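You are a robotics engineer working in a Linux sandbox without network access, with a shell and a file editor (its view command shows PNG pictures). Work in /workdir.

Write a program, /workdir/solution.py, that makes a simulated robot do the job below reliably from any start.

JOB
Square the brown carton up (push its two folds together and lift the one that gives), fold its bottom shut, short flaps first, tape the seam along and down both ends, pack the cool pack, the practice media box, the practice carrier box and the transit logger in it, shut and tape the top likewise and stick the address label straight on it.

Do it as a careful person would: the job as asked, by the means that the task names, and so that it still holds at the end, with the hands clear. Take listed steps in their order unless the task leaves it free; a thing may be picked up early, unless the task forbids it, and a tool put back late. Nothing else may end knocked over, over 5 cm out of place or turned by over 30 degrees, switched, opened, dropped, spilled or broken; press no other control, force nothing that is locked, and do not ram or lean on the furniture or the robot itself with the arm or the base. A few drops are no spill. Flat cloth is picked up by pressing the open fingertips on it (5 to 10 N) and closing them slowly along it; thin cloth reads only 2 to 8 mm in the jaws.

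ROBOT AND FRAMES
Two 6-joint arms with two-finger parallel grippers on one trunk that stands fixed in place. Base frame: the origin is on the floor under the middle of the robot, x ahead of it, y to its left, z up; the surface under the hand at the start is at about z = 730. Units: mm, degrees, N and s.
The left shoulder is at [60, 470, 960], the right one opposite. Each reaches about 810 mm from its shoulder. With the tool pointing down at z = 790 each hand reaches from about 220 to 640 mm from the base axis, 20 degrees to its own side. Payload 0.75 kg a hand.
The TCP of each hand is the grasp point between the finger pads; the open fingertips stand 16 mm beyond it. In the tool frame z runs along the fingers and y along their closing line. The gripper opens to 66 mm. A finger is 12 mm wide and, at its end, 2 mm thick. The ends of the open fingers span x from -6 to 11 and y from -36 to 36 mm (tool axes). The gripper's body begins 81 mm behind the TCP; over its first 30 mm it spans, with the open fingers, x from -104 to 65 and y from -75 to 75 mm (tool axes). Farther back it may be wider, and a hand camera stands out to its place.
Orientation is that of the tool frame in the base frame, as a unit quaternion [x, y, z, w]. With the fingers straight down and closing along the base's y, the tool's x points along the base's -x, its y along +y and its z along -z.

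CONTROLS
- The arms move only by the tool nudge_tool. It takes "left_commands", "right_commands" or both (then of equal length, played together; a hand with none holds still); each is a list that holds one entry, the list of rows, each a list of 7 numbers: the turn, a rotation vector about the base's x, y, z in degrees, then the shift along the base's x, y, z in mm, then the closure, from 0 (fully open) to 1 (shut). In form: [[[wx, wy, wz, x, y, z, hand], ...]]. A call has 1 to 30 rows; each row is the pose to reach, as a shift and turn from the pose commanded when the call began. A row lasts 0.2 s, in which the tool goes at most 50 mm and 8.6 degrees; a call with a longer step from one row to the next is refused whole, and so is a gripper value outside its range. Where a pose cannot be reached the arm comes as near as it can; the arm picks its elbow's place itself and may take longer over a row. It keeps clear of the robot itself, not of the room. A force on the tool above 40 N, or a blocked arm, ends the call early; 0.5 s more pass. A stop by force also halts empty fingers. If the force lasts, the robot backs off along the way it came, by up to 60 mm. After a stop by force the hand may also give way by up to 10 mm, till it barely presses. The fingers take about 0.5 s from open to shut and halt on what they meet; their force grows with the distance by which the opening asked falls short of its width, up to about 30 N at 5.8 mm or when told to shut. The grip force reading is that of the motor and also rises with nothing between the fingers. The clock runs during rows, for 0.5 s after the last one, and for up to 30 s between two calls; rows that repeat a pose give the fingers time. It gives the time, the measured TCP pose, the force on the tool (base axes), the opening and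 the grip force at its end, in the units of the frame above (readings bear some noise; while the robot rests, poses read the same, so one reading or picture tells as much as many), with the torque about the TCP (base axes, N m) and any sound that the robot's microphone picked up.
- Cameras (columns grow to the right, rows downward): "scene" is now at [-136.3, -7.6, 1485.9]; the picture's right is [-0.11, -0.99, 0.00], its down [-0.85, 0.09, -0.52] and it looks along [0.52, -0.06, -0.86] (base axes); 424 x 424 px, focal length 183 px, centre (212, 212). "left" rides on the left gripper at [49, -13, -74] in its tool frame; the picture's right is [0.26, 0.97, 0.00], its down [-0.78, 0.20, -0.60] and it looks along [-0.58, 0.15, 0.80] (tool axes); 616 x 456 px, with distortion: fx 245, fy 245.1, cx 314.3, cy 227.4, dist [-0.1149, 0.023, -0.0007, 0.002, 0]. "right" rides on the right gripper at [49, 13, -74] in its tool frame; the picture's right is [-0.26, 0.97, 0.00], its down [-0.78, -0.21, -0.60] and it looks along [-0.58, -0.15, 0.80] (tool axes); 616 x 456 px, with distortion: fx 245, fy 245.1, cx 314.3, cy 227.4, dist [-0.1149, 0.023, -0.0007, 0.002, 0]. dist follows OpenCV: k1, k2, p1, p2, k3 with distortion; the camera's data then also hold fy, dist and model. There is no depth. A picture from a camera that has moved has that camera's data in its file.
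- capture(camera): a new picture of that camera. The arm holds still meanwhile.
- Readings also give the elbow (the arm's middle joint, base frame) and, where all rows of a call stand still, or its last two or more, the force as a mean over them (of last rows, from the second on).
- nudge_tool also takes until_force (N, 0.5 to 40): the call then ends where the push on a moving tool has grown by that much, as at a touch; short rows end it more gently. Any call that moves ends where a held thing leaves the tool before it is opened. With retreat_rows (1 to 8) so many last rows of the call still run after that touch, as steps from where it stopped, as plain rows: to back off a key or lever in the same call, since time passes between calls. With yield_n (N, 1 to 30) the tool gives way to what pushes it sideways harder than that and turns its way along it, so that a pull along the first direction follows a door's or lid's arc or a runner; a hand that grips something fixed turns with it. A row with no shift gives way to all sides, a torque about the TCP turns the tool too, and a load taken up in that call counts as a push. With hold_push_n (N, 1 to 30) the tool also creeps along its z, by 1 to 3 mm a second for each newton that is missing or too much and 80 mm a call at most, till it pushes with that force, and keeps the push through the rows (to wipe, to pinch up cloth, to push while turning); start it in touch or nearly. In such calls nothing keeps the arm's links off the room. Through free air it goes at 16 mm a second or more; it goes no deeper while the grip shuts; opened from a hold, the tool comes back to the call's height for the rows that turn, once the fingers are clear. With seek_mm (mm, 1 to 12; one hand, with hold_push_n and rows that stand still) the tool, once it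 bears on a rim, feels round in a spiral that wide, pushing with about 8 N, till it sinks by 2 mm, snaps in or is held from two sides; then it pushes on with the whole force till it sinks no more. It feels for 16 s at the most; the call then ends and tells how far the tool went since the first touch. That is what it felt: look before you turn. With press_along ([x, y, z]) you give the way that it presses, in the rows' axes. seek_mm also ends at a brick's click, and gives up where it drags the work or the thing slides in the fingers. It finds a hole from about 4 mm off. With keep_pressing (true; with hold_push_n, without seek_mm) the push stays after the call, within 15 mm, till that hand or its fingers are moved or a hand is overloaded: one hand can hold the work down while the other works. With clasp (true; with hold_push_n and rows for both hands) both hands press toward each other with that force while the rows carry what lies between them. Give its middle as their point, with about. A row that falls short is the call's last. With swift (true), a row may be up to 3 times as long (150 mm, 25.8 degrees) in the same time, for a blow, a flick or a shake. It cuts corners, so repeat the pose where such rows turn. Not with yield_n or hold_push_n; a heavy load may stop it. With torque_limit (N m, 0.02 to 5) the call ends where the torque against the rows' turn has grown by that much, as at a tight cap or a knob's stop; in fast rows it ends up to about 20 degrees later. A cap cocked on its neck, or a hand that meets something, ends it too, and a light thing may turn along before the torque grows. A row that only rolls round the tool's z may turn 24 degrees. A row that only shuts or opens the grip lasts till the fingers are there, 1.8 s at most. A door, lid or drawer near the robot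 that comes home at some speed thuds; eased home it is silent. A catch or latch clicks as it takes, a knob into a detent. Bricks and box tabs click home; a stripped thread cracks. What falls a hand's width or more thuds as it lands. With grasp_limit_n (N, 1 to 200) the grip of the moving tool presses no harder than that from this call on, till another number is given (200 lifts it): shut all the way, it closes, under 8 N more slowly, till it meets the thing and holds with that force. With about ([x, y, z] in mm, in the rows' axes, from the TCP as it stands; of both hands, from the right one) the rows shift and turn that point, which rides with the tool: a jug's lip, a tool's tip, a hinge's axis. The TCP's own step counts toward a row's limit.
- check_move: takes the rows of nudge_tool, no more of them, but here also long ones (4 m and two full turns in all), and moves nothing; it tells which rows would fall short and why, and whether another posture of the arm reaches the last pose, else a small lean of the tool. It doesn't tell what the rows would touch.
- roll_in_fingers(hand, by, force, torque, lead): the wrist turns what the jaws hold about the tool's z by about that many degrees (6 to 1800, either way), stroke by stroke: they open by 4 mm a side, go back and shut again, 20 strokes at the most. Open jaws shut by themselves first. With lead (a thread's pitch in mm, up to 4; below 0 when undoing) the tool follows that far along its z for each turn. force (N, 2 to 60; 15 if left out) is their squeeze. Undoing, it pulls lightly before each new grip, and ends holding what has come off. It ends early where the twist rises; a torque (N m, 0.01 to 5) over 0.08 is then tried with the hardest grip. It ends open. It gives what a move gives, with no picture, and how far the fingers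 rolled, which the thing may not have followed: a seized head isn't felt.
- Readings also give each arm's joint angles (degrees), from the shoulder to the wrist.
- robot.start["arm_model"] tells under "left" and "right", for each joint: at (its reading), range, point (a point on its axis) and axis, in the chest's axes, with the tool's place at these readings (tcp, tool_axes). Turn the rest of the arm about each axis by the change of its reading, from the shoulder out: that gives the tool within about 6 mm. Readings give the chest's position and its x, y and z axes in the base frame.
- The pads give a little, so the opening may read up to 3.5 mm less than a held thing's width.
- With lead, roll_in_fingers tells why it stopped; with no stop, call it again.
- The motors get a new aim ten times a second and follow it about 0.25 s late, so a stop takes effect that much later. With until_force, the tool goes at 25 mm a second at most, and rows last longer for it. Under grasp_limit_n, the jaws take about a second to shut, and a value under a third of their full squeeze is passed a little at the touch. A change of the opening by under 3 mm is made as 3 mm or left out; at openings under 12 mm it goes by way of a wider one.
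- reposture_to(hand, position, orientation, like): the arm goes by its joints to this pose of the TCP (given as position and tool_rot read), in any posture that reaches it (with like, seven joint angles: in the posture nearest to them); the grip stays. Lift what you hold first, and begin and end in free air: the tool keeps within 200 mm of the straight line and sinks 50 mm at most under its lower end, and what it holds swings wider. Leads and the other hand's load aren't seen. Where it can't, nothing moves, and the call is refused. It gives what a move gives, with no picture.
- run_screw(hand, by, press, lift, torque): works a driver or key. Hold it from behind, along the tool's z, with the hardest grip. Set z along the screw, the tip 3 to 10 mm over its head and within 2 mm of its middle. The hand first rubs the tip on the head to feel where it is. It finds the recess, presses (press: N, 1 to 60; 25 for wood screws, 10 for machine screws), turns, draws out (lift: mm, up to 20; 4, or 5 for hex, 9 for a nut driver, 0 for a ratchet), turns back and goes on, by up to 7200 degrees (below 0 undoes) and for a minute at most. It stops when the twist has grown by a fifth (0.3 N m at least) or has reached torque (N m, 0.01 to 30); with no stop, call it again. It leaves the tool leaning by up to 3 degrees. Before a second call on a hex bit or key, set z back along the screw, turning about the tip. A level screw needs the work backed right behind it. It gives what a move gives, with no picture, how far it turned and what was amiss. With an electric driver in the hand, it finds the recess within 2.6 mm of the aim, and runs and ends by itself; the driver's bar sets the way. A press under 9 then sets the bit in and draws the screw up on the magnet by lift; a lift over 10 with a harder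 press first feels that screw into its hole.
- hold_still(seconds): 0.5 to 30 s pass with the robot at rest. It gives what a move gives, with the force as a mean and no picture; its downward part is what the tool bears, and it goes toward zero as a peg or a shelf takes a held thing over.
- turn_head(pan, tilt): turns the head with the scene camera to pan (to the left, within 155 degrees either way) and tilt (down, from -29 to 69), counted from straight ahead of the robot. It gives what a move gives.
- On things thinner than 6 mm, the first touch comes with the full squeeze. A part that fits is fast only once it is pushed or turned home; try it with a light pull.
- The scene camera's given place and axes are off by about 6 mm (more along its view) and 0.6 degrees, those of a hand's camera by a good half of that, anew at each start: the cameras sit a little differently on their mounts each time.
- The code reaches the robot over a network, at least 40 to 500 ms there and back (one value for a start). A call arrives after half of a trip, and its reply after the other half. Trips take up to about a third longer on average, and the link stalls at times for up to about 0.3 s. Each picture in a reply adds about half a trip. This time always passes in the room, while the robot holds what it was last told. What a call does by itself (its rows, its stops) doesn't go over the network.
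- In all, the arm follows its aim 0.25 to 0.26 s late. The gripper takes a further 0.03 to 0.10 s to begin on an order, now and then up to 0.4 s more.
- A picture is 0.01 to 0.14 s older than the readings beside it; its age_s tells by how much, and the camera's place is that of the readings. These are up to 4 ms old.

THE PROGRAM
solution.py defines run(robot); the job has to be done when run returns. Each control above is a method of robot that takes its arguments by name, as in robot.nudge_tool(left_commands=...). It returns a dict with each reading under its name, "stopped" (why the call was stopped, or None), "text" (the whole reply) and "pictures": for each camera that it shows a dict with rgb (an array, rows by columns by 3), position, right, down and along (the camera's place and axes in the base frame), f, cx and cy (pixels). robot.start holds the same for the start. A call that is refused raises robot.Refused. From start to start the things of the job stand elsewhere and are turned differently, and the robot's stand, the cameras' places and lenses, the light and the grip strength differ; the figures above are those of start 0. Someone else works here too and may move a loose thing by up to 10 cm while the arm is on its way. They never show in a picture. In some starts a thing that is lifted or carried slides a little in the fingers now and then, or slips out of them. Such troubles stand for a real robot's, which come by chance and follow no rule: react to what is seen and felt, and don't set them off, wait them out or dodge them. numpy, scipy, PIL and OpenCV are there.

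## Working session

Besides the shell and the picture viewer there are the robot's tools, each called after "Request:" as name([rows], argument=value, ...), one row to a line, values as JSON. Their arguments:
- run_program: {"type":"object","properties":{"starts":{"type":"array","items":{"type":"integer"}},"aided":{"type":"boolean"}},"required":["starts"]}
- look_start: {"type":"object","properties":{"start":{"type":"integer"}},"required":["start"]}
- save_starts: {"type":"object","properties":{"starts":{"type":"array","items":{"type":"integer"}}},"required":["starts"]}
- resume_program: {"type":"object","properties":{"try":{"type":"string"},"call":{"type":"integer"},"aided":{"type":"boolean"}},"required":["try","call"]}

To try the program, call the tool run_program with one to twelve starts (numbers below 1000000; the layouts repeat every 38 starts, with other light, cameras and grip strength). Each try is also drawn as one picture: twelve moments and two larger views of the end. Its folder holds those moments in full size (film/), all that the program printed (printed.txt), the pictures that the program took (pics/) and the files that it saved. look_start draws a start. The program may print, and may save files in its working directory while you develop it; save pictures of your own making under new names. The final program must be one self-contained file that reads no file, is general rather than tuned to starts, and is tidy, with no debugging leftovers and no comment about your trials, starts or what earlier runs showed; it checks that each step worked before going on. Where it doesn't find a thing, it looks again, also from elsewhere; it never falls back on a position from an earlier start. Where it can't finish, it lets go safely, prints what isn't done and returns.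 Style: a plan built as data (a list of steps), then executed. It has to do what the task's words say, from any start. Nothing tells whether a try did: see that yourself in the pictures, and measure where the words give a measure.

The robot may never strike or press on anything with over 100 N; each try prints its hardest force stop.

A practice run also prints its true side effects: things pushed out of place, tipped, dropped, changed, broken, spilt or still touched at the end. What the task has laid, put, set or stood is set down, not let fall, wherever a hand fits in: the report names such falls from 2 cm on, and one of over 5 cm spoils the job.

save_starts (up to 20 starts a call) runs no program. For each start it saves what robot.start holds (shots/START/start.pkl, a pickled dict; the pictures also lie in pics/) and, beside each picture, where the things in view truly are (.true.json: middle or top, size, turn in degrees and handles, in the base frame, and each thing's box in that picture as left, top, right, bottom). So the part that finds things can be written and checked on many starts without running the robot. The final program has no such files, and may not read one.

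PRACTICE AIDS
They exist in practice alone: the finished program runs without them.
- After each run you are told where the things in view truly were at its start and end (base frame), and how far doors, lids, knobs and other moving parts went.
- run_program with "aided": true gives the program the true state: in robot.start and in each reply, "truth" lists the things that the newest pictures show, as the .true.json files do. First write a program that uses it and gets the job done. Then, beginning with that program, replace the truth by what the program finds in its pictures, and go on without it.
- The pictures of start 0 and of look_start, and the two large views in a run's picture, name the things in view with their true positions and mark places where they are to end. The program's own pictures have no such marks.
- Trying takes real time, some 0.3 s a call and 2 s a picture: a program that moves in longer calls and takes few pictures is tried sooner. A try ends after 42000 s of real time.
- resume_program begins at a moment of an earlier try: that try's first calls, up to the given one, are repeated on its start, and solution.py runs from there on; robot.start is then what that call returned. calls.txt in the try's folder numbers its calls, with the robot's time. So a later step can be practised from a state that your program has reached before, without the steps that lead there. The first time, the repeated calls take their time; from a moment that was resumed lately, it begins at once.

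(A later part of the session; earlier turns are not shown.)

Request:
run_program(starts=[28,29,30,31,32,33,34,35,36,37], aided=false)

```text
start 28: the program ran to its end; ended at 1081 s after 767 calls; force stops 0; side effects: none; picture: runs/126_start28/film.png
truly, at the start (base frame, mm): cool pack middle [353.0, 200.0, 742.0], turned -110.0 degrees; brown carton inside top [378.0, -3.0, 808.0], turned -94.0 degrees; practice media box middle [357.0, 353.0, 749.0], turned -164.0 degrees; practice carrier box middle [550.0, 193.0, 743.0], turned -131.0 degrees; transit logger middle [547.0, 308.0, 739.0], turned 32.0 degrees; address label middle [365.0, -590.0, 806.0], turned -60.0 degrees; brown carton left bottom flap middle [340.0, 35.0, 738.0], turned to 0.0 degrees (shut 90.0, open 0.0); brown carton left wall middle [425.0, 29.0, 738.0], turned to 2.0 degrees (shut 90.0, open 0.0); brown carton front bottom flap middle [333.0, 1.0, 732.0], turned to 0.0 degrees (shut 90.0, open 0.0); brown carton back bottom flap middle [322.0, -149.0, 741.0], turned to 0.0 degrees (shut 90.0, open 0.0); brown carton left top flap middle [509.0, 22.0, 738.0], turned to 0.0 degrees (shut 90.0, open 0.0); brown carton front top flap middle [511.0, -13.0, 732.0], turned to 0.0 degrees (shut 90.0, open 0.0); brown carton back wall middle [410.0, -156.0, 741.0], turned to 178.0 degrees (shut 90.0, open 0.0); brown carton back top flap middle [499.0, -163.0, 741.0], turned to 0.0 degrees (shut 90.0, open 0.0)
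truly, at the end (base frame, mm): brown carton middle [492.0, -86.0, 782.0], turned -69.0 degrees; address label middle [408.0, -117.0, 835.0], turned 22.0 degrees; label feeder middle [387.0, -578.0, 767.0], turned -59.0 degrees; blue tape gun middle [559.0, -412.0, 759.0], turned 1.0 degrees; brown carton right top flap middle [447.0, -186.0, 829.0], turned to 89.9 degrees (shut 90.0, open 0.0); brown carton right wall middle [462.0, -221.0, 782.0], turned to 87.7 degrees (shut 90.0, open 0.0); brown carton back top flap middle [387.0, -133.0, 833.0], turned to 90.3 degrees (shut 90.0, open 0.0); brown carton back wall middle [351.0, -146.0, 782.0], turned to 92.3 degrees (shut 90.0, open 0.0); brown carton front top flap middle [457.0, -100.0, 833.0], turned to 90.2 degrees (shut 90.0, open 0.0); brown carton left wall middle [382.0, -12.0, 782.0], turned to 87.7 degrees (shut 90.0, open 0.0); brown carton left top flap middle [397.0, -47.0, 829.0], turned to 89.9 degrees (shut 90.0, open 0.0)
truly, parts that move: brown carton left bottom flap turns from 90 (shut) to 0 (open) degrees: 0 at the start, 0 to 108.8 on the way, 89.7 at the end; brown carton left wall turns from 90 (shut) to 0 (open) degrees: 2 at the start, 2 to 135 on the way, 87.7 at the end; brown carton front bottom flap turns from 90 (shut) to 0 (open) degrees: 0 at the start, 0 to 90.3 on the way, 90 at the end; brown carton back bottom flap turns from 90 (shut) to 0 (open) degrees: 0 at the start, 0 to 90.3 on the way, 90 at the end; brown carton left top flap turns from 90 (shut) to 0 (open) degrees: 0 at the start, 0 to 109.6 on the way, 89.9 at the end; brown carton front top flap turns from 90 (shut) to 0 (open) degrees: 0 at the start, -37.9 to 90.3 on the way, 90.2 at the end; brown carton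 back wall turns from 90 (shut) to 0 (open) degrees: 178 at the start, 45 to 178 on the way, 92.3 at the end; brown carton back top flap turns from 90 (shut) to 0 (open) degrees: 0 at the start, -30.5 to 90.3 on the way, 90.3 at the end
open the flat carton: stopped in row 5 (left hand): the held thing left the tool
square it up: the carton's corner is not under the finger
Done.

start 29: the program ran to its end; ended at 1216 s after 701 calls; force stops 0; side effects: none; picture: runs/126_start29/film.png
truly, at the start (base frame, mm): brown carton middle [415.0, -19.0, 732.0], turned -79.0 degrees; cool pack middle [342.0, 149.0, 742.0], turned -174.0 degrees; brown carton inside top [372.0, -28.0, 808.0], turned -79.0 degrees; practice media box middle [539.0, 380.0, 749.0], turned 63.0 degrees; practice carrier box middle [595.0, 198.0, 743.0], turned -178.0 degrees; transit logger middle [428.0, 376.0, 739.0], turned 137.0 degrees; address label middle [451.0, -553.0, 806.0], turned -90.0 degrees; brown carton front bottom flap middle [328.0, -36.0, 732.0], turned to 0.0 degrees (shut 90.0, open 0.0); brown carton left bottom flap middle [325.0, -1.0, 738.0], turned to 0.0 degrees (shut 90.0, open 0.0); brown carton back bottom flap middle [357.0, -183.0, 741.0], turned to 0.0 degrees (shut 90.0, open 0.0); brown carton left wall middle [409.0, 15.0, 738.0], turned to 2.0 degrees (shut 90.0, open 0.0); brown carton back wall middle [444.0, -166.0, 741.0], turned to 178.0 degrees (shut 90.0, open 0.0); brown carton left top flap middle [492.0, 32.0, 738.0], turned to 0.0 degrees (shut 90.0, open 0.0); brown carton front top flap middle [503.0, -2.0, 732.0], turned to 0.0 degrees (shut 90.0, open 0.0); brown carton back top flap middle [532.0, -149.0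, 741.0], turned to 0.0 degrees (shut 90.0, open 0.0); blue tape gun middle [441.0, -365.0, 759.0], turned 13.0 degrees
truly, at the end (base frame, mm): brown carton middle [491.0, -90.0, 782.0], turned -69.0 degrees; address label middle [397.0, -118.0, 835.0], turned 23.0 degrees; label feeder middle [477.0, -553.0, 767.0], turned -90.0 degrees; blue tape gun middle [444.0, -366.0, 759.0], turned 12.0 degrees; brown carton right top flap middle [445.0, -187.0, 829.0], turned to 89.9 degrees (shut 90.0, open 0.0); brown carton right wall middle [459.0, -223.0, 782.0], turned to 89.0 degrees (shut 90.0, open 0.0); brown carton back top flap middle [383.0, -133.0, 833.0], turned to 90.2 degrees (shut 90.0, open 0.0); brown carton back wall middle [348.0, -146.0, 782.0], turned to 91.0 degrees (shut 90.0, open 0.0); brown carton front top flap middle [455.0, -103.0, 833.0], turned to 90.2 degrees (shut 90.0, open 0.0); brown carton left wall middle [380.0, -13.0, 782.0], turned to 89.0 degrees (shut 90.0, open 0.0); brown carton left top flap middle [394.0, -49.0, 829.0], turned to 89.9 degrees (shut 90.0, open 0.0)
truly, parts that move: brown carton front bottom flap turns from 90 (shut) to 0 (open) degrees: 0 at the start, 0 to 90.3 on the way, 90 at the end; brown carton left bottom flap turns from 90 (shut) to 0 (open) degrees: 0 at the start, 0 to 108.7 on the way, 89.7 at the end; brown carton back bottom flap turns from 90 (shut) to 0 (open) degrees: 0 at the start, 0 to 90.3 on the way, 90 at the end; brown carton left wall turns from 90 (shut) to 0 (open) degrees: 2 at the start, 2 to 135 on the way, 89 at the end; brown carton back wall turns from 90 (shut) to 0 (open) degrees: 178 at the start, 45 to 178 on the way, 91 at the end; brown carton left top flap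 turns from 90 (shut) to 0 (open) degrees: 0 at the start, 0 to 113.9 on the way, 89.9 at the end; brown carton front top flap turns from 90 (shut) to 0 (open) degrees: 0 at the start, -37.7 to 90.3 on the way, 90.2 at the end; brown carton back top flap turns from 90 (shut) to 0 (open) degrees: 0 at the start, -29.5 to 90.3 on the way, 90.2 at the end
Done.

start 30: the program ran to its end; ended at 1142 s after 691 calls; force stops 0; side effects: none; picture: runs/126_start30/film.png
truly, at the start (base frame, mm): brown carton middle [420.0, 35.0, 732.0], turned -90.0 degrees; cool pack middle [374.0, 303.0, 742.0], turned 80.0 degrees; brown carton inside top [375.0, 35.0, 808.0], turned -90.0 degrees; practice media box middle [291.0, 429.0, 749.0], turned 129.0 degrees; practice carrier box middle [455.0, 250.0, 743.0], turned -93.0 degrees; transit logger middle [501.0, 384.0, 739.0], turned -140.0 degrees; address label middle [375.0, -485.0, 806.0], turned -90.0 degrees; brown carton front bottom flap middle [331.0, 35.0, 732.0], turned to 0.0 degrees (shut 90.0, open 0.0); brown carton left bottom flap middle [335.0, 70.0, 738.0], turned to 0.0 degrees (shut 90.0, open 0.0); brown carton back bottom flap middle [331.0, -115.0, 741.0], turned to 0.0 degrees (shut 90.0, open 0.0); brown carton left wall middle [420.0, 70.0, 738.0], turned to 2.0 degrees (shut 90.0, open 0.0); brown carton left top flap middle [505.0, 70.0, 738.0], turned to 0.0 degrees (shut 90.0, open 0.0); brown carton back wall middle [420.0, -115.0, 741.0], turned to 178.0 degrees (shut 90.0, open 0.0); brown carton front top flap middle [509.0, 35.0, 732.0], turned to 0.0 degrees (shut 90.0, open 0.0); brown carton back top flap middle [509.0, -115.0, 741.0], turned to 0.0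 degrees (shut 90.0, open 0.0)
truly, at the end (base frame, mm): brown carton middle [492.0, -86.0, 782.0], turned -68.0 degrees; address label middle [412.0, -115.0, 835.0], turned 21.0 degrees; label feeder middle [401.0, -485.0, 767.0], turned -90.0 degrees; blue tape gun middle [450.0, -344.0, 759.0], turned 10.0 degrees; brown carton right top flap middle [448.0, -185.0, 829.0], turned to 89.9 degrees (shut 90.0, open 0.0); brown carton right wall middle [462.0, -220.0, 782.0], turned to 88.5 degrees (shut 90.0, open 0.0); brown carton back top flap middle [386.0, -132.0, 833.0], turned to 90.2 degrees (shut 90.0, open 0.0); brown carton back wall middle [350.0, -146.0, 782.0], turned to 91.5 degrees (shut 90.0, open 0.0); brown carton front top flap middle [456.0, -100.0, 833.0], turned to 90.2 degrees (shut 90.0, open 0.0); brown carton left wall middle [380.0, -12.0, 782.0], turned to 88.5 degrees (shut 90.0, open 0.0); brown carton left top flap middle [395.0, -48.0, 829.0], turned to 89.9 degrees (shut 90.0, open 0.0)
truly, parts that move: brown carton front bottom flap turns from 90 (shut) to 0 (open) degrees: 0 at the start, 0 to 90.3 on the way, 90 at the end; brown carton left bottom flap turns from 90 (shut) to 0 (open) degrees: 0 at the start, 0 to 108.6 on the way, 89.7 at the end; brown carton back bottom flap turns from 90 (shut) to 0 (open) degrees: 0 at the start, 0 to 90.3 on the way, 90 at the end; brown carton left wall turns from 90 (shut) to 0 (open) degrees: 2 at the start, 2 to 135 on the way, 88.5 at the end; brown carton left top flap turns from 90 (shut) to 0 (open) degrees: 0 at the start, 0 to 109.4 on the way, 89.9 at the end; brown carton back wall turns from 90 (shut) to 0 (open) degrees: 178 at the start, 45 to 178 on the way, 91.5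 at the end; brown carton front top flap turns from 90 (shut) to 0 (open) degrees: 0 at the start, -42.1 to 90.3 on the way, 90.2 at the end; brown carton back top flap turns from 90 (shut) to 0 (open) degrees: 0 at the start, -32.5 to 90.3 on the way, 90.2 at the end
Done.

start 31: the program ran to its end; ended at 1373 s after 718 calls; force stops 0; side effects: none; picture: runs/126_start31/film.png
truly, at the start (base frame, mm): brown carton middle [446.0, -13.0, 732.0], turned -97.0 degrees; cool pack middle [336.0, 221.0, 742.0], turned 61.0 degrees; brown carton inside top [402.0, -7.0, 808.0], turned -97.0 degrees; practice media box middle [285.0, 379.0, 749.0], turned 23.0 degrees; practice carrier box middle [530.0, 168.0, 743.0], turned 90.0 degrees; transit logger middle [547.0, 302.0, 739.0], turned -100.0 degrees; address label middle [375.0, -535.0, 806.0], turned -90.0 degrees; brown carton back bottom flap middle [340.0, -151.0, 741.0], turned to 0.0 degrees (shut 90.0, open 0.0); brown carton front bottom flap middle [358.0, -2.0, 732.0], turned to 0.0 degrees (shut 90.0, open 0.0); brown carton left bottom flap middle [366.0, 32.0, 738.0], turned to 0.0 degrees (shut 90.0, open 0.0); brown carton back wall middle [428.0, -161.0, 741.0], turned to 178.0 degrees (shut 90.0, open 0.0); brown carton left wall middle [451.0, 22.0, 738.0], turned to 2.0 degrees (shut 90.0, open 0.0); brown carton back top flap middle [517.0, -172.0, 741.0], turned to 0.0 degrees (shut 90.0, open 0.0); brown carton front top flap middle [535.0, -23.0, 732.0], turned to 0.0 degrees (shut 90.0, open 0.0); brown carton left top flap middle [535.0, 12.0, 738.0], turned to 0.0 degrees (shut 90.0, open 0.0); blue tape gun middle [444.0, -391.0, 759.0], turned 10.0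 degrees
truly, at the end (base frame, mm): brown carton middle [492.0, -87.0, 782.0], turned -67.0 degrees; address label middle [409.0, -118.0, 835.0], turned 23.0 degrees; label feeder middle [401.0, -535.0, 767.0], turned -90.0 degrees; blue tape gun middle [451.0, -389.0, 759.0], turned 10.0 degrees; brown carton right top flap middle [449.0, -186.0, 829.0], turned to 89.9 degrees (shut 90.0, open 0.0); brown carton right wall middle [464.0, -221.0, 782.0], turned to 88.6 degrees (shut 90.0, open 0.0); brown carton back top flap middle [386.0, -134.0, 833.0], turned to 90.2 degrees (shut 90.0, open 0.0); brown carton back wall middle [351.0, -149.0, 782.0], turned to 91.4 degrees (shut 90.0, open 0.0); brown carton front top flap middle [456.0, -101.0, 833.0], turned to 90.2 degrees (shut 90.0, open 0.0); brown carton left wall middle [378.0, -15.0, 782.0], turned to 88.6 degrees (shut 90.0, open 0.0); brown carton left top flap middle [394.0, -49.0, 829.0], turned to 89.9 degrees (shut 90.0, open 0.0)
truly, parts that move: brown carton back bottom flap turns from 90 (shut) to 0 (open) degrees: 0 at the start, 0 to 90.3 on the way, 90 at the end; brown carton front bottom flap turns from 90 (shut) to 0 (open) degrees: 0 at the start, 0 to 90.3 on the way, 90 at the end; brown carton left bottom flap turns from 90 (shut) to 0 (open) degrees: 0 at the start, 0 to 108.6 on the way, 89.7 at the end; brown carton back wall turns from 90 (shut) to 0 (open) degrees: 178 at the start, 45 to 178 on the way, 91.4 at the end; brown carton left wall turns from 90 (shut) to 0 (open) degrees: 2 at the start, 2 to 135 on the way, 88.6 at the end; brown carton back top flap turns from 90 (shut) to 0 (open) degrees: 0 at the start, -29.7 to 90.3 on the way, 90.2 at the end; brown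 carton front top flap turns from 90 (shut) to 0 (open) degrees: 0 at the start, -38.6 to 90.3 on the way, 90.2 at the end; brown carton left top flap turns from 90 (shut) to 0 (open) degrees: 0 at the start, 0 to 109.4 on the way, 89.9 at the end
open the flat carton: stopped in row 8 (left hand): the held thing left the tool
Done.

start 32: the program ran to its end; ended at 1067 s after 726 calls; force stops 0; side effects: none; picture: runs/126_start32/film.png
truly, at the start (base frame, mm): brown carton middle [452.0, -38.0, 732.0], turned -71.0 degrees; cool pack middle [338.0, 183.0, 742.0], turned 123.0 degrees; brown carton inside top [410.0, -53.0, 808.0], turned -71.0 degrees; practice media box middle [309.0, 393.0, 749.0], turned -27.0 degrees; practice carrier box middle [573.0, 231.0, 743.0], turned 62.0 degrees; transit logger middle [483.0, 305.0, 739.0], turned -95.0 degrees; address label middle [444.0, -567.0, 806.0], turned -83.0 degrees; brown carton left bottom flap middle [361.0, -33.0, 738.0], turned to 0.0 degrees (shut 90.0, open 0.0); brown carton front bottom flap middle [368.0, -67.0, 732.0], turned to 0.0 degrees (shut 90.0, open 0.0); brown carton back bottom flap middle [418.0, -209.0, 741.0], turned to 0.0 degrees (shut 90.0, open 0.0); brown carton left wall middle [441.0, -5.0, 738.0], turned to 2.0 degrees (shut 90.0, open 0.0); brown carton back wall middle [502.0, -180.0, 741.0], turned to 178.0 degrees (shut 90.0, open 0.0); brown carton left top flap middle [521.0, 23.0, 738.0], turned to 0.0 degrees (shut 90.0, open 0.0); brown carton front top flap middle [536.0, -9.0, 732.0], turned to 0.0 degrees (shut 90.0, open 0.0); brown carton back top flap middle [586.0, -150.0, 741.0], turned to 0.0 degrees (shut 90.0, open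 0.0); blue tape gun middle [444.0, -412.0, 759.0], turned -1.0 degrees
truly, at the end (base frame, mm): brown carton middle [491.0, -87.0, 782.0], turned -67.0 degrees; address label middle [407.0, -121.0, 835.0], turned 22.0 degrees; blue tape gun middle [451.0, -415.0, 759.0], turned -1.0 degrees; label feeder middle [470.0, -564.0, 767.0], turned -83.0 degrees; brown carton right top flap middle [448.0, -186.0, 829.0], turned to 89.9 degrees (shut 90.0, open 0.0); brown carton right wall middle [464.0, -221.0, 782.0], turned to 88.9 degrees (shut 90.0, open 0.0); brown carton back top flap middle [385.0, -134.0, 833.0], turned to 90.2 degrees (shut 90.0, open 0.0); brown carton back wall middle [350.0, -149.0, 782.0], turned to 91.1 degrees (shut 90.0, open 0.0); brown carton front top flap middle [456.0, -102.0, 833.0], turned to 90.2 degrees (shut 90.0, open 0.0); brown carton left wall middle [378.0, -15.0, 782.0], turned to 88.9 degrees (shut 90.0, open 0.0); brown carton left top flap middle [393.0, -50.0, 829.0], turned to 89.9 degrees (shut 90.0, open 0.0)
truly, parts that move: brown carton left bottom flap turns from 90 (shut) to 0 (open) degrees: 0 at the start, 0 to 108.5 on the way, 89.7 at the end; brown carton front bottom flap turns from 90 (shut) to 0 (open) degrees: 0 at the start, 0 to 90.3 on the way, 90 at the end; brown carton back bottom flap turns from 90 (shut) to 0 (open) degrees: 0 at the start, 0 to 90.3 on the way, 90 at the end; brown carton left wall turns from 90 (shut) to 0 (open) degrees: 2 at the start, 2 to 135 on the way, 88.9 at the end; brown carton back wall turns from 90 (shut) to 0 (open) degrees: 178 at the start, 45 to 178 on the way, 91.1 at the end; brown carton left top flap turns from 90 (shut) to 0 (open) degrees: 0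 at the start, 0 to 109.5 on the way, 89.9 at the end; brown carton front top flap turns from 90 (shut) to 0 (open) degrees: 0 at the start, -42.6 to 90.3 on the way, 90.2 at the end; brown carton back top flap turns from 90 (shut) to 0 (open) degrees: 0 at the start, -29.8 to 90.3 on the way, 90.2 at the end
open the flat carton: neither fold gave
Done.

start 33: the program ran to its end; ended at 1235 s after 801 calls; force stops 0; side effects: none; picture: runs/126_start33/film.png
truly, at the start (base frame, mm): brown carton middle [335.0, -169.0, 732.0], turned -81.0 degrees; cool pack middle [325.0, 75.0, 742.0], turned 127.0 degrees; brown carton inside top [291.0, -176.0, 808.0], turned -81.0 degrees; practice media box middle [291.0, 252.0, 749.0], turned -90.0 degrees; practice carrier box middle [503.0, 190.0, 743.0], turned -139.0 degrees; transit logger middle [392.0, 322.0, 739.0], turned -73.0 degrees; address label middle [385.0, -651.0, 806.0], turned -124.0 degrees; brown carton back wall middle [360.0, -316.0, 741.0], turned to 178.0 degrees (shut 90.0, open 0.0); brown carton left wall middle [330.0, -134.0, 738.0], turned to 2.0 degrees (shut 90.0, open 0.0); brown carton back top flap middle [448.0, -302.0, 741.0], turned to 0.0 degrees (shut 90.0, open 0.0); brown carton front top flap middle [423.0, -154.0, 732.0], turned to 0.0 degrees (shut 90.0, open 0.0); brown carton back bottom flap middle [272.0, -331.0, 741.0], turned to 0.0 degrees (shut 90.0, open 0.0); brown carton front bottom flap middle [248.0, -183.0, 732.0], turned to 0.0 degrees (shut 90.0, open 0.0); brown carton left top flap middle [413.0, -120.0, 738.0], turned to 0.0 degrees (shut 90.0, open 0.0); brown carton left bottom flap middle [246.0, -148.0, 738.0], turned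 to 0.0 degrees (shut 90.0, open 0.0); blue tape gun middle [497.0, -505.0, 759.0], turned 2.0 degrees
truly, at the end (base frame, mm): brown carton middle [496.0, -92.0, 782.0], turned -69.0 degrees; address label middle [417.0, -122.0, 835.0], turned 21.0 degrees; blue tape gun middle [501.0, -503.0, 759.0], turned 2.0 degrees; label feeder middle [407.0, -666.0, 767.0], turned -124.0 degrees; brown carton right top flap middle [450.0, -188.0, 829.0], turned to 89.9 degrees (shut 90.0, open 0.0); brown carton right wall middle [464.0, -224.0, 782.0], turned to 89.9 degrees (shut 90.0, open 0.0); brown carton back top flap middle [388.0, -133.0, 833.0], turned to 90.3 degrees (shut 90.0, open 0.0); brown carton back wall middle [352.0, -147.0, 782.0], turned to 90.1 degrees (shut 90.0, open 0.0); brown carton front top flap middle [460.0, -106.0, 833.0], turned to 90.3 degrees (shut 90.0, open 0.0); brown carton left wall middle [384.0, -15.0, 782.0], turned to 89.9 degrees (shut 90.0, open 0.0); brown carton left top flap middle [398.0, -51.0, 829.0], turned to 89.9 degrees (shut 90.0, open 0.0)
truly, parts that move: brown carton back wall turns from 90 (shut) to 0 (open) degrees: 178 at the start, 45 to 178 on the way, 90.1 at the end; brown carton left wall turns from 90 (shut) to 0 (open) degrees: 2 at the start, 2 to 135 on the way, 89.9 at the end; brown carton back top flap turns from 90 (shut) to 0 (open) degrees: 0 at the start, -30.2 to 90.3 on the way, 90.3 at the end; brown carton front top flap turns from 90 (shut) to 0 (open) degrees: 0 at the start, -42.1 to 90.3 on the way, 90.3 at the end; brown carton back bottom flap turns from 90 (shut) to 0 (open) degrees: 0 at the start, 0 to 90.3 on the way, 90 at the end; brown carton front bottom flap turns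 from 90 (shut) to 0 (open) degrees: 0 at the start, 0 to 90.3 on the way, 90 at the end; brown carton left top flap turns from 90 (shut) to 0 (open) degrees: 0 at the start, 0 to 109.2 on the way, 89.9 at the end; brown carton left bottom flap turns from 90 (shut) to 0 (open) degrees: 0 at the start, 0 to 108.9 on the way, 89.7 at the end
tape the bottom: no tape comes off the gun
Done.

start 34: the program ran to its end; ended at 1044 s after 697 calls; force stops 0; side effects: none; picture: runs/126_start34/film.png
truly, at the start (base frame, mm): brown carton middle [338.0, -17.0, 732.0], turned -79.0 degrees; cool pack middle [579.0, 264.0, 742.0], turned 68.0 degrees; brown carton inside top [294.0, -25.0, 808.0], turned -79.0 degrees; practice media box middle [322.0, 231.0, 749.0], turned -158.0 degrees; practice carrier box middle [471.0, 179.0, 743.0], turned -83.0 degrees; transit logger middle [410.0, 428.0, 739.0], turned -52.0 degrees; address label middle [400.0, -549.0, 806.0], turned -116.0 degrees; brown carton back wall middle [366.0, -164.0, 741.0], turned to 178.0 degrees (shut 90.0, open 0.0); brown carton back bottom flap middle [278.0, -181.0, 741.0], turned to 0.0 degrees (shut 90.0, open 0.0); brown carton back top flap middle [453.0, -148.0, 741.0], turned to 0.0 degrees (shut 90.0, open 0.0); brown carton left wall middle [331.0, 18.0, 738.0], turned to 2.0 degrees (shut 90.0, open 0.0); brown carton front bottom flap middle [250.0, -33.0, 732.0], turned to 0.0 degrees (shut 90.0, open 0.0); brown carton left bottom flap middle [248.0, 2.0, 738.0], turned to 0.0 degrees (shut 90.0, open 0.0); brown carton front top flap middle [425.0, 0.0, 732.0], turned to 0.0 degrees (shut 90.0, open 0.0); brown carton left top flap middle [415.0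, 33.0, 738.0], turned to 0.0 degrees (shut 90.0, open 0.0); blue tape gun middle [418.0, -373.0, 759.0], turned 6.0 degrees
truly, at the end (base frame, mm): brown carton middle [484.0, -87.0, 782.0], turned -68.0 degrees; address label middle [399.0, -129.0, 835.0], turned 23.0 degrees; label feeder middle [423.0, -561.0, 767.0], turned -116.0 degrees; blue tape gun middle [423.0, -372.0, 759.0], turned 4.0 degrees; brown carton right top flap middle [440.0, -186.0, 829.0], turned to 90.0 degrees (shut 90.0, open 0.0); brown carton right wall middle [455.0, -221.0, 782.0], turned to 88.7 degrees (shut 90.0, open 0.0); brown carton back top flap middle [378.0, -133.0, 833.0], turned to 90.3 degrees (shut 90.0, open 0.0); brown carton back wall middle [343.0, -147.0, 782.0], turned to 91.3 degrees (shut 90.0, open 0.0); brown carton front top flap middle [449.0, -101.0, 833.0], turned to 90.3 degrees (shut 90.0, open 0.0); brown carton left wall middle [371.0, -13.0, 782.0], turned to 88.7 degrees (shut 90.0, open 0.0); brown carton left top flap middle [386.0, -48.0, 829.0], turned to 90.0 degrees (shut 90.0, open 0.0)
truly, parts that move: brown carton back wall turns from 90 (shut) to 0 (open) degrees: 178 at the start, 45 to 178 on the way, 91.3 at the end; brown carton back bottom flap turns from 90 (shut) to 0 (open) degrees: 0 at the start, 0 to 90.3 on the way, 90 at the end; brown carton back top flap turns from 90 (shut) to 0 (open) degrees: 0 at the start, -31.6 to 90.3 on the way, 90.3 at the end; brown carton left wall turns from 90 (shut) to 0 (open) degrees: 2 at the start, 2 to 135 on the way, 88.7 at the end; brown carton front bottom flap turns from 90 (shut) to 0 (open) degrees: 0 at the start, 0 to 90.3 on the way, 90 at the end; brown carton left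 bottom flap turns from 90 (shut) to 0 (open) degrees: 0 at the start, 0 to 108.4 on the way, 89.7 at the end; brown carton front top flap turns from 90 (shut) to 0 (open) degrees: 0 at the start, -41.5 to 90.3 on the way, 90.3 at the end; brown carton left top flap turns from 90 (shut) to 0 (open) degrees: 0 at the start, 0 to 109 on the way, 90 at the end
Done.

start 35: the program ran to its end; ended at 1135 s after 693 calls; force stops 0; side effects: none; picture: runs/126_start35/film.png
truly, at the start (base frame, mm): brown carton middle [424.0, -64.0, 732.0], turned -97.0 degrees; cool pack middle [335.0, 179.0, 742.0], turned -130.0 degrees; brown carton inside top [380.0, -59.0, 808.0], turned -97.0 degrees; practice media box middle [293.0, 391.0, 749.0], turned 4.0 degrees; practice carrier box middle [488.0, 355.0, 743.0], turned 93.0 degrees; transit logger middle [464.0, 114.0, 739.0], turned 105.0 degrees; address label middle [340.0, -561.0, 806.0], turned -94.0 degrees; brown carton front bottom flap middle [336.0, -54.0, 732.0], turned to 0.0 degrees (shut 90.0, open 0.0); brown carton left bottom flap middle [344.0, -20.0, 738.0], turned to 0.0 degrees (shut 90.0, open 0.0); brown carton back bottom flap middle [318.0, -203.0, 741.0], turned to 0.0 degrees (shut 90.0, open 0.0); brown carton left wall middle [428.0, -30.0, 738.0], turned to 2.0 degrees (shut 90.0, open 0.0); brown carton back wall middle [407.0, -213.0, 741.0], turned to 178.0 degrees (shut 90.0, open 0.0); brown carton left top flap middle [513.0, -39.0, 738.0], turned to 0.0 degrees (shut 90.0, open 0.0); brown carton front top flap middle [512.0, -75.0, 732.0], turned to 0.0 degrees (shut 90.0, open 0.0); brown carton back top flap middle [495.0, -224.0, 741.0], turned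 to 0.0 degrees (shut 90.0, open 0.0)
truly, at the end (base frame, mm): brown carton middle [490.0, -92.0, 782.0], turned -70.0 degrees; address label middle [412.0, -123.0, 835.0], turned 20.0 degrees; label feeder middle [366.0, -563.0, 767.0], turned -94.0 degrees; blue tape gun middle [501.0, -414.0, 759.0], turned -3.0 degrees; brown carton right top flap middle [443.0, -190.0, 829.0], turned to 89.9 degrees (shut 90.0, open 0.0); brown carton right wall middle [457.0, -226.0, 782.0], turned to 88.2 degrees (shut 90.0, open 0.0); brown carton back top flap middle [383.0, -136.0, 833.0], turned to 90.2 degrees (shut 90.0, open 0.0); brown carton back wall middle [347.0, -150.0, 782.0], turned to 91.8 degrees (shut 90.0, open 0.0); brown carton front top flap middle [454.0, -105.0, 833.0], turned to 90.2 degrees (shut 90.0, open 0.0); brown carton left wall middle [379.0, -16.0, 782.0], turned to 88.2 degrees (shut 90.0, open 0.0); brown carton left top flap middle [394.0, -51.0, 829.0], turned to 89.9 degrees (shut 90.0, open 0.0)
truly, parts that move: brown carton front bottom flap turns from 90 (shut) to 0 (open) degrees: 0 at the start, 0 to 90.3 on the way, 90 at the end; brown carton left bottom flap turns from 90 (shut) to 0 (open) degrees: 0 at the start, 0 to 108.8 on the way, 89.7 at the end; brown carton back bottom flap turns from 90 (shut) to 0 (open) degrees: 0 at the start, 0 to 90.3 on the way, 90 at the end; brown carton left wall turns from 90 (shut) to 0 (open) degrees: 2 at the start, 2 to 135 on the way, 88.2 at the end; brown carton back wall turns from 90 (shut) to 0 (open) degrees: 178 at the start, 45 to 178 on the way, 91.8 at the end; brown carton left top flap turns from 90 (shut) to 0 (open) degrees: 0 at the start, 0 to 109.4 on the way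, 89.9 at the end; brown carton front top flap turns from 90 (shut) to 0 (open) degrees: 0 at the start, -40.5 to 90.3 on the way, 90.2 at the end; brown carton back top flap turns from 90 (shut) to 0 (open) degrees: 0 at the start, -29.6 to 90.3 on the way, 90.2 at the end
Done.

start 36: the program ran to its end; ended at 1049 s after 716 calls; force stops 0; side effects: none; picture: runs/126_start36/film.png
truly, at the start (base frame, mm): brown carton middle [481.0, 27.0, 732.0], turned -90.0 degrees; cool pack middle [334.0, 188.0, 742.0], turned 24.0 degrees; brown carton inside top [436.0, 26.0, 808.0], turned -90.0 degrees; practice media box middle [342.0, 407.0, 749.0], turned -52.0 degrees; practice carrier box middle [504.0, 204.0, 743.0], turned -39.0 degrees; transit logger middle [407.0, 286.0, 739.0], turned 94.0 degrees; address label middle [366.0, -554.0, 806.0], turned -121.0 degrees; brown carton back bottom flap middle [393.0, -124.0, 741.0], turned to 0.0 degrees (shut 90.0, open 0.0); brown carton front bottom flap middle [392.0, 26.0, 732.0], turned to 0.0 degrees (shut 90.0, open 0.0); brown carton back wall middle [482.0, -123.0, 741.0], turned to 178.0 degrees (shut 90.0, open 0.0); brown carton left bottom flap middle [396.0, 61.0, 738.0], turned to 0.0 degrees (shut 90.0, open 0.0); brown carton left wall middle [481.0, 62.0, 738.0], turned to 2.0 degrees (shut 90.0, open 0.0); brown carton back top flap middle [571.0, -123.0, 741.0], turned to 0.0 degrees (shut 90.0, open 0.0); brown carton left top flap middle [566.0, 62.0, 738.0], turned to 0.0 degrees (shut 90.0, open 0.0); brown carton front top flap middle [570.0, 27.0, 732.0], turned to 0.0 degrees (shut 90.0, open 0.0); blue tape gun middle [420.0, -394.0, 759.0], turned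 7.0 degrees
truly, at the end (base frame, mm): brown carton middle [490.0, -87.0, 782.0], turned -67.0 degrees; address label middle [407.0, -125.0, 835.0], turned 24.0 degrees; label feeder middle [388.0, -567.0, 767.0], turned -121.0 degrees; blue tape gun middle [423.0, -396.0, 759.0], turned 6.0 degrees; brown carton right top flap middle [449.0, -186.0, 829.0], turned to 90.0 degrees (shut 90.0, open 0.0); brown carton right wall middle [464.0, -221.0, 782.0], turned to 89.4 degrees (shut 90.0, open 0.0); brown carton back top flap middle [385.0, -134.0, 833.0], turned to 90.3 degrees (shut 90.0, open 0.0); brown carton back wall middle [349.0, -149.0, 782.0], turned to 90.6 degrees (shut 90.0, open 0.0); brown carton front top flap middle [455.0, -102.0, 833.0], turned to 90.3 degrees (shut 90.0, open 0.0); brown carton left wall middle [375.0, -15.0, 782.0], turned to 89.4 degrees (shut 90.0, open 0.0); brown carton left top flap middle [391.0, -50.0, 829.0], turned to 90.0 degrees (shut 90.0, open 0.0)
truly, parts that move: brown carton back bottom flap turns from 90 (shut) to 0 (open) degrees: 0 at the start, 0 to 90.3 on the way, 90 at the end; brown carton front bottom flap turns from 90 (shut) to 0 (open) degrees: 0 at the start, 0 to 90.3 on the way, 90 at the end; brown carton back wall turns from 90 (shut) to 0 (open) degrees: 178 at the start, 45 to 178 on the way, 90.6 at the end; brown carton left bottom flap turns from 90 (shut) to 0 (open) degrees: 0 at the start, 0 to 108.6 on the way, 89.7 at the end; brown carton left wall turns from 90 (shut) to 0 (open) degrees: 2 at the start, 2 to 135 on the way, 89.4 at the end; brown carton back top flap turns from 90 (shut) to 0 (open) degrees: 0 at the start, -30.4 to 90.3 on the way, 90.3 at the end; brown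 carton left top flap turns from 90 (shut) to 0 (open) degrees: 0 at the start, 0 to 108.4 on the way, 90 at the end; brown carton front top flap turns from 90 (shut) to 0 (open) degrees: 0 at the start, -44.4 to 90.3 on the way, 90.3 at the end
Done.

start 37: the program ran to its end; ended at 457 s after 261 calls; force stops 0; side effects: none; picture: runs/126_start37/film.png
truly, at the start (base frame, mm): brown carton middle [325.0, -53.0, 732.0], turned -1.0 degrees; cool pack middle [315.0, 151.0, 742.0], turned 40.0 degrees; brown carton inside top [324.0, -98.0, 808.0], turned -1.0 degrees; practice media box middle [288.0, 334.0, 749.0], turned 33.0 degrees; practice carrier box middle [456.0, 153.0, 743.0], turned 1.0 degrees; transit logger middle [523.0, 295.0, 739.0], turned -35.0 degrees; address label middle [318.0, -597.0, 806.0], turned -101.0 degrees; brown carton left bottom flap middle [288.0, -137.0, 738.0], turned to 0.0 degrees (shut 90.0, open 0.0); brown carton front bottom flap middle [323.0, -142.0, 732.0], turned to 0.0 degrees (shut 90.0, open 0.0); brown carton left wall middle [290.0, -52.0, 738.0], turned to 2.0 degrees (shut 90.0, open 0.0); brown carton left top flap middle [292.0, 33.0, 738.0], turned to 0.0 degrees (shut 90.0, open 0.0); brown carton front top flap middle [327.0, 36.0, 732.0], turned to 0.0 degrees (shut 90.0, open 0.0); brown carton back bottom flap middle [473.0, -146.0, 741.0], turned to 0.0 degrees (shut 90.0, open 0.0); brown carton back wall middle [475.0, -57.0, 741.0], turned to 178.0 degrees (shut 90.0, open 0.0); brown carton back top flap middle [477.0, 32.0, 741.0], turned to 0.0 degrees (shut 90.0, open 0.0); blue tape gun middle [376.0, -351.0, 759.0], turned -1.0 degrees
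truly, at the end (base frame, mm): brown carton middle [397.0, -117.0, 732.0], turned 91.0 degrees; cool pack middle [328.0, 229.0, 742.0], turned -1.0 degrees; brown carton inside top [441.0, -116.0, 808.0], turned 91.0 degrees; practice media box middle [387.0, 365.0, 749.0], turned 0.0 degrees; practice carrier box middle [449.0, 257.0, 743.0], turned 90.0 degrees; transit logger middle [523.0, 295.0, 739.0], turned -35.0 degrees; address label middle [318.0, -597.0, 806.0], turned -101.0 degrees; label feeder middle [344.0, -602.0, 767.0], turned -101.0 degrees; blue tape gun middle [376.0, -351.0, 759.0], turned -1.0 degrees; brown carton right wall middle [392.0, 68.0, 734.0], turned to 2.0 degrees (shut 90.0, open 0.0); brown carton right top flap middle [307.0, 66.0, 734.0], turned to 0.0 degrees (shut 90.0, open 0.0); brown carton left top flap middle [312.0, -154.0, 738.0], turned to 0.1 degrees (shut 90.0, open 0.0); brown carton left wall middle [397.0, -153.0, 738.0], turned to 2.0 degrees (shut 90.0, open 0.0); brown carton right bottom flap middle [477.0, 70.0, 734.0], turned to 0.1 degrees (shut 90.0, open 0.0); brown carton back wall middle [393.0, 32.0, 741.0], turned to 178.0 degrees (shut 90.0, open 0.0); brown carton back top flap middle [304.0, 30.0, 741.0], turned to 0.4 degrees (shut 90.0, open 0.0)
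truly, parts that move: brown carton left bottom flap turns from 90 (shut) to 0 (open) degrees: 0 at the start, 0 to 0.4 on the way, 0.2 at the end; brown carton front bottom flap turns from 90 (shut) to 0 (open) degrees: 0 at the start, 0 to 0.1 on the way, 0.1 at the end; brown carton left wall turns from 90 (shut) to 0 (open) degrees: 2 at the start, 2 to 2.1 on the way, 2 at the end; brown carton left top flap turns from 90 (shut) to 0 (open) degrees: 0 at the start, 0 to 0.1 on the way, 0.1 at the end; brown carton front top flap turns from 90 (shut) to 0 (open) degrees: 0 at the start, 0 to 0.2 on the way, 0.2 at the end; brown carton back bottom flap turns from 90 (shut) to 0 (open) degrees: 0 at the start, -0.2 to 0 on the way, -0.2 at the end; brown carton back wall turns from 90 (shut) to 0 (open) degrees: 178 at the start, 177.9 to 178 on the way, 178 at the end; brown carton back top flap turns from 90 (shut) to 0 (open) degrees: 0 at the start, 0 to 0.6 on the way, 0.4 at the end
open the flat carton: neither fold gave
open the flat carton: neither fold gave
open the flat carton: neither fold gave
open the flat carton: neither fold gave
open the flat carton: neither fold gave
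Not done: open the flat carton; square it up; stand it bottom up; fold the short bottom flaps; fold the far bottom flap; fold the near bottom flap; tape the bottom; bring the carton back if it has shifted; turn the carton over; spread the top flaps; pack the cool pack; pack the practice media box; pack the practice carrier box; pack the transit logger; fold the short top flaps; fold the far top flap; fold the near top flap; tape the top; bring the carton back if it has shifted again; stick the address label on; smooth the label down; take the hands clear
```

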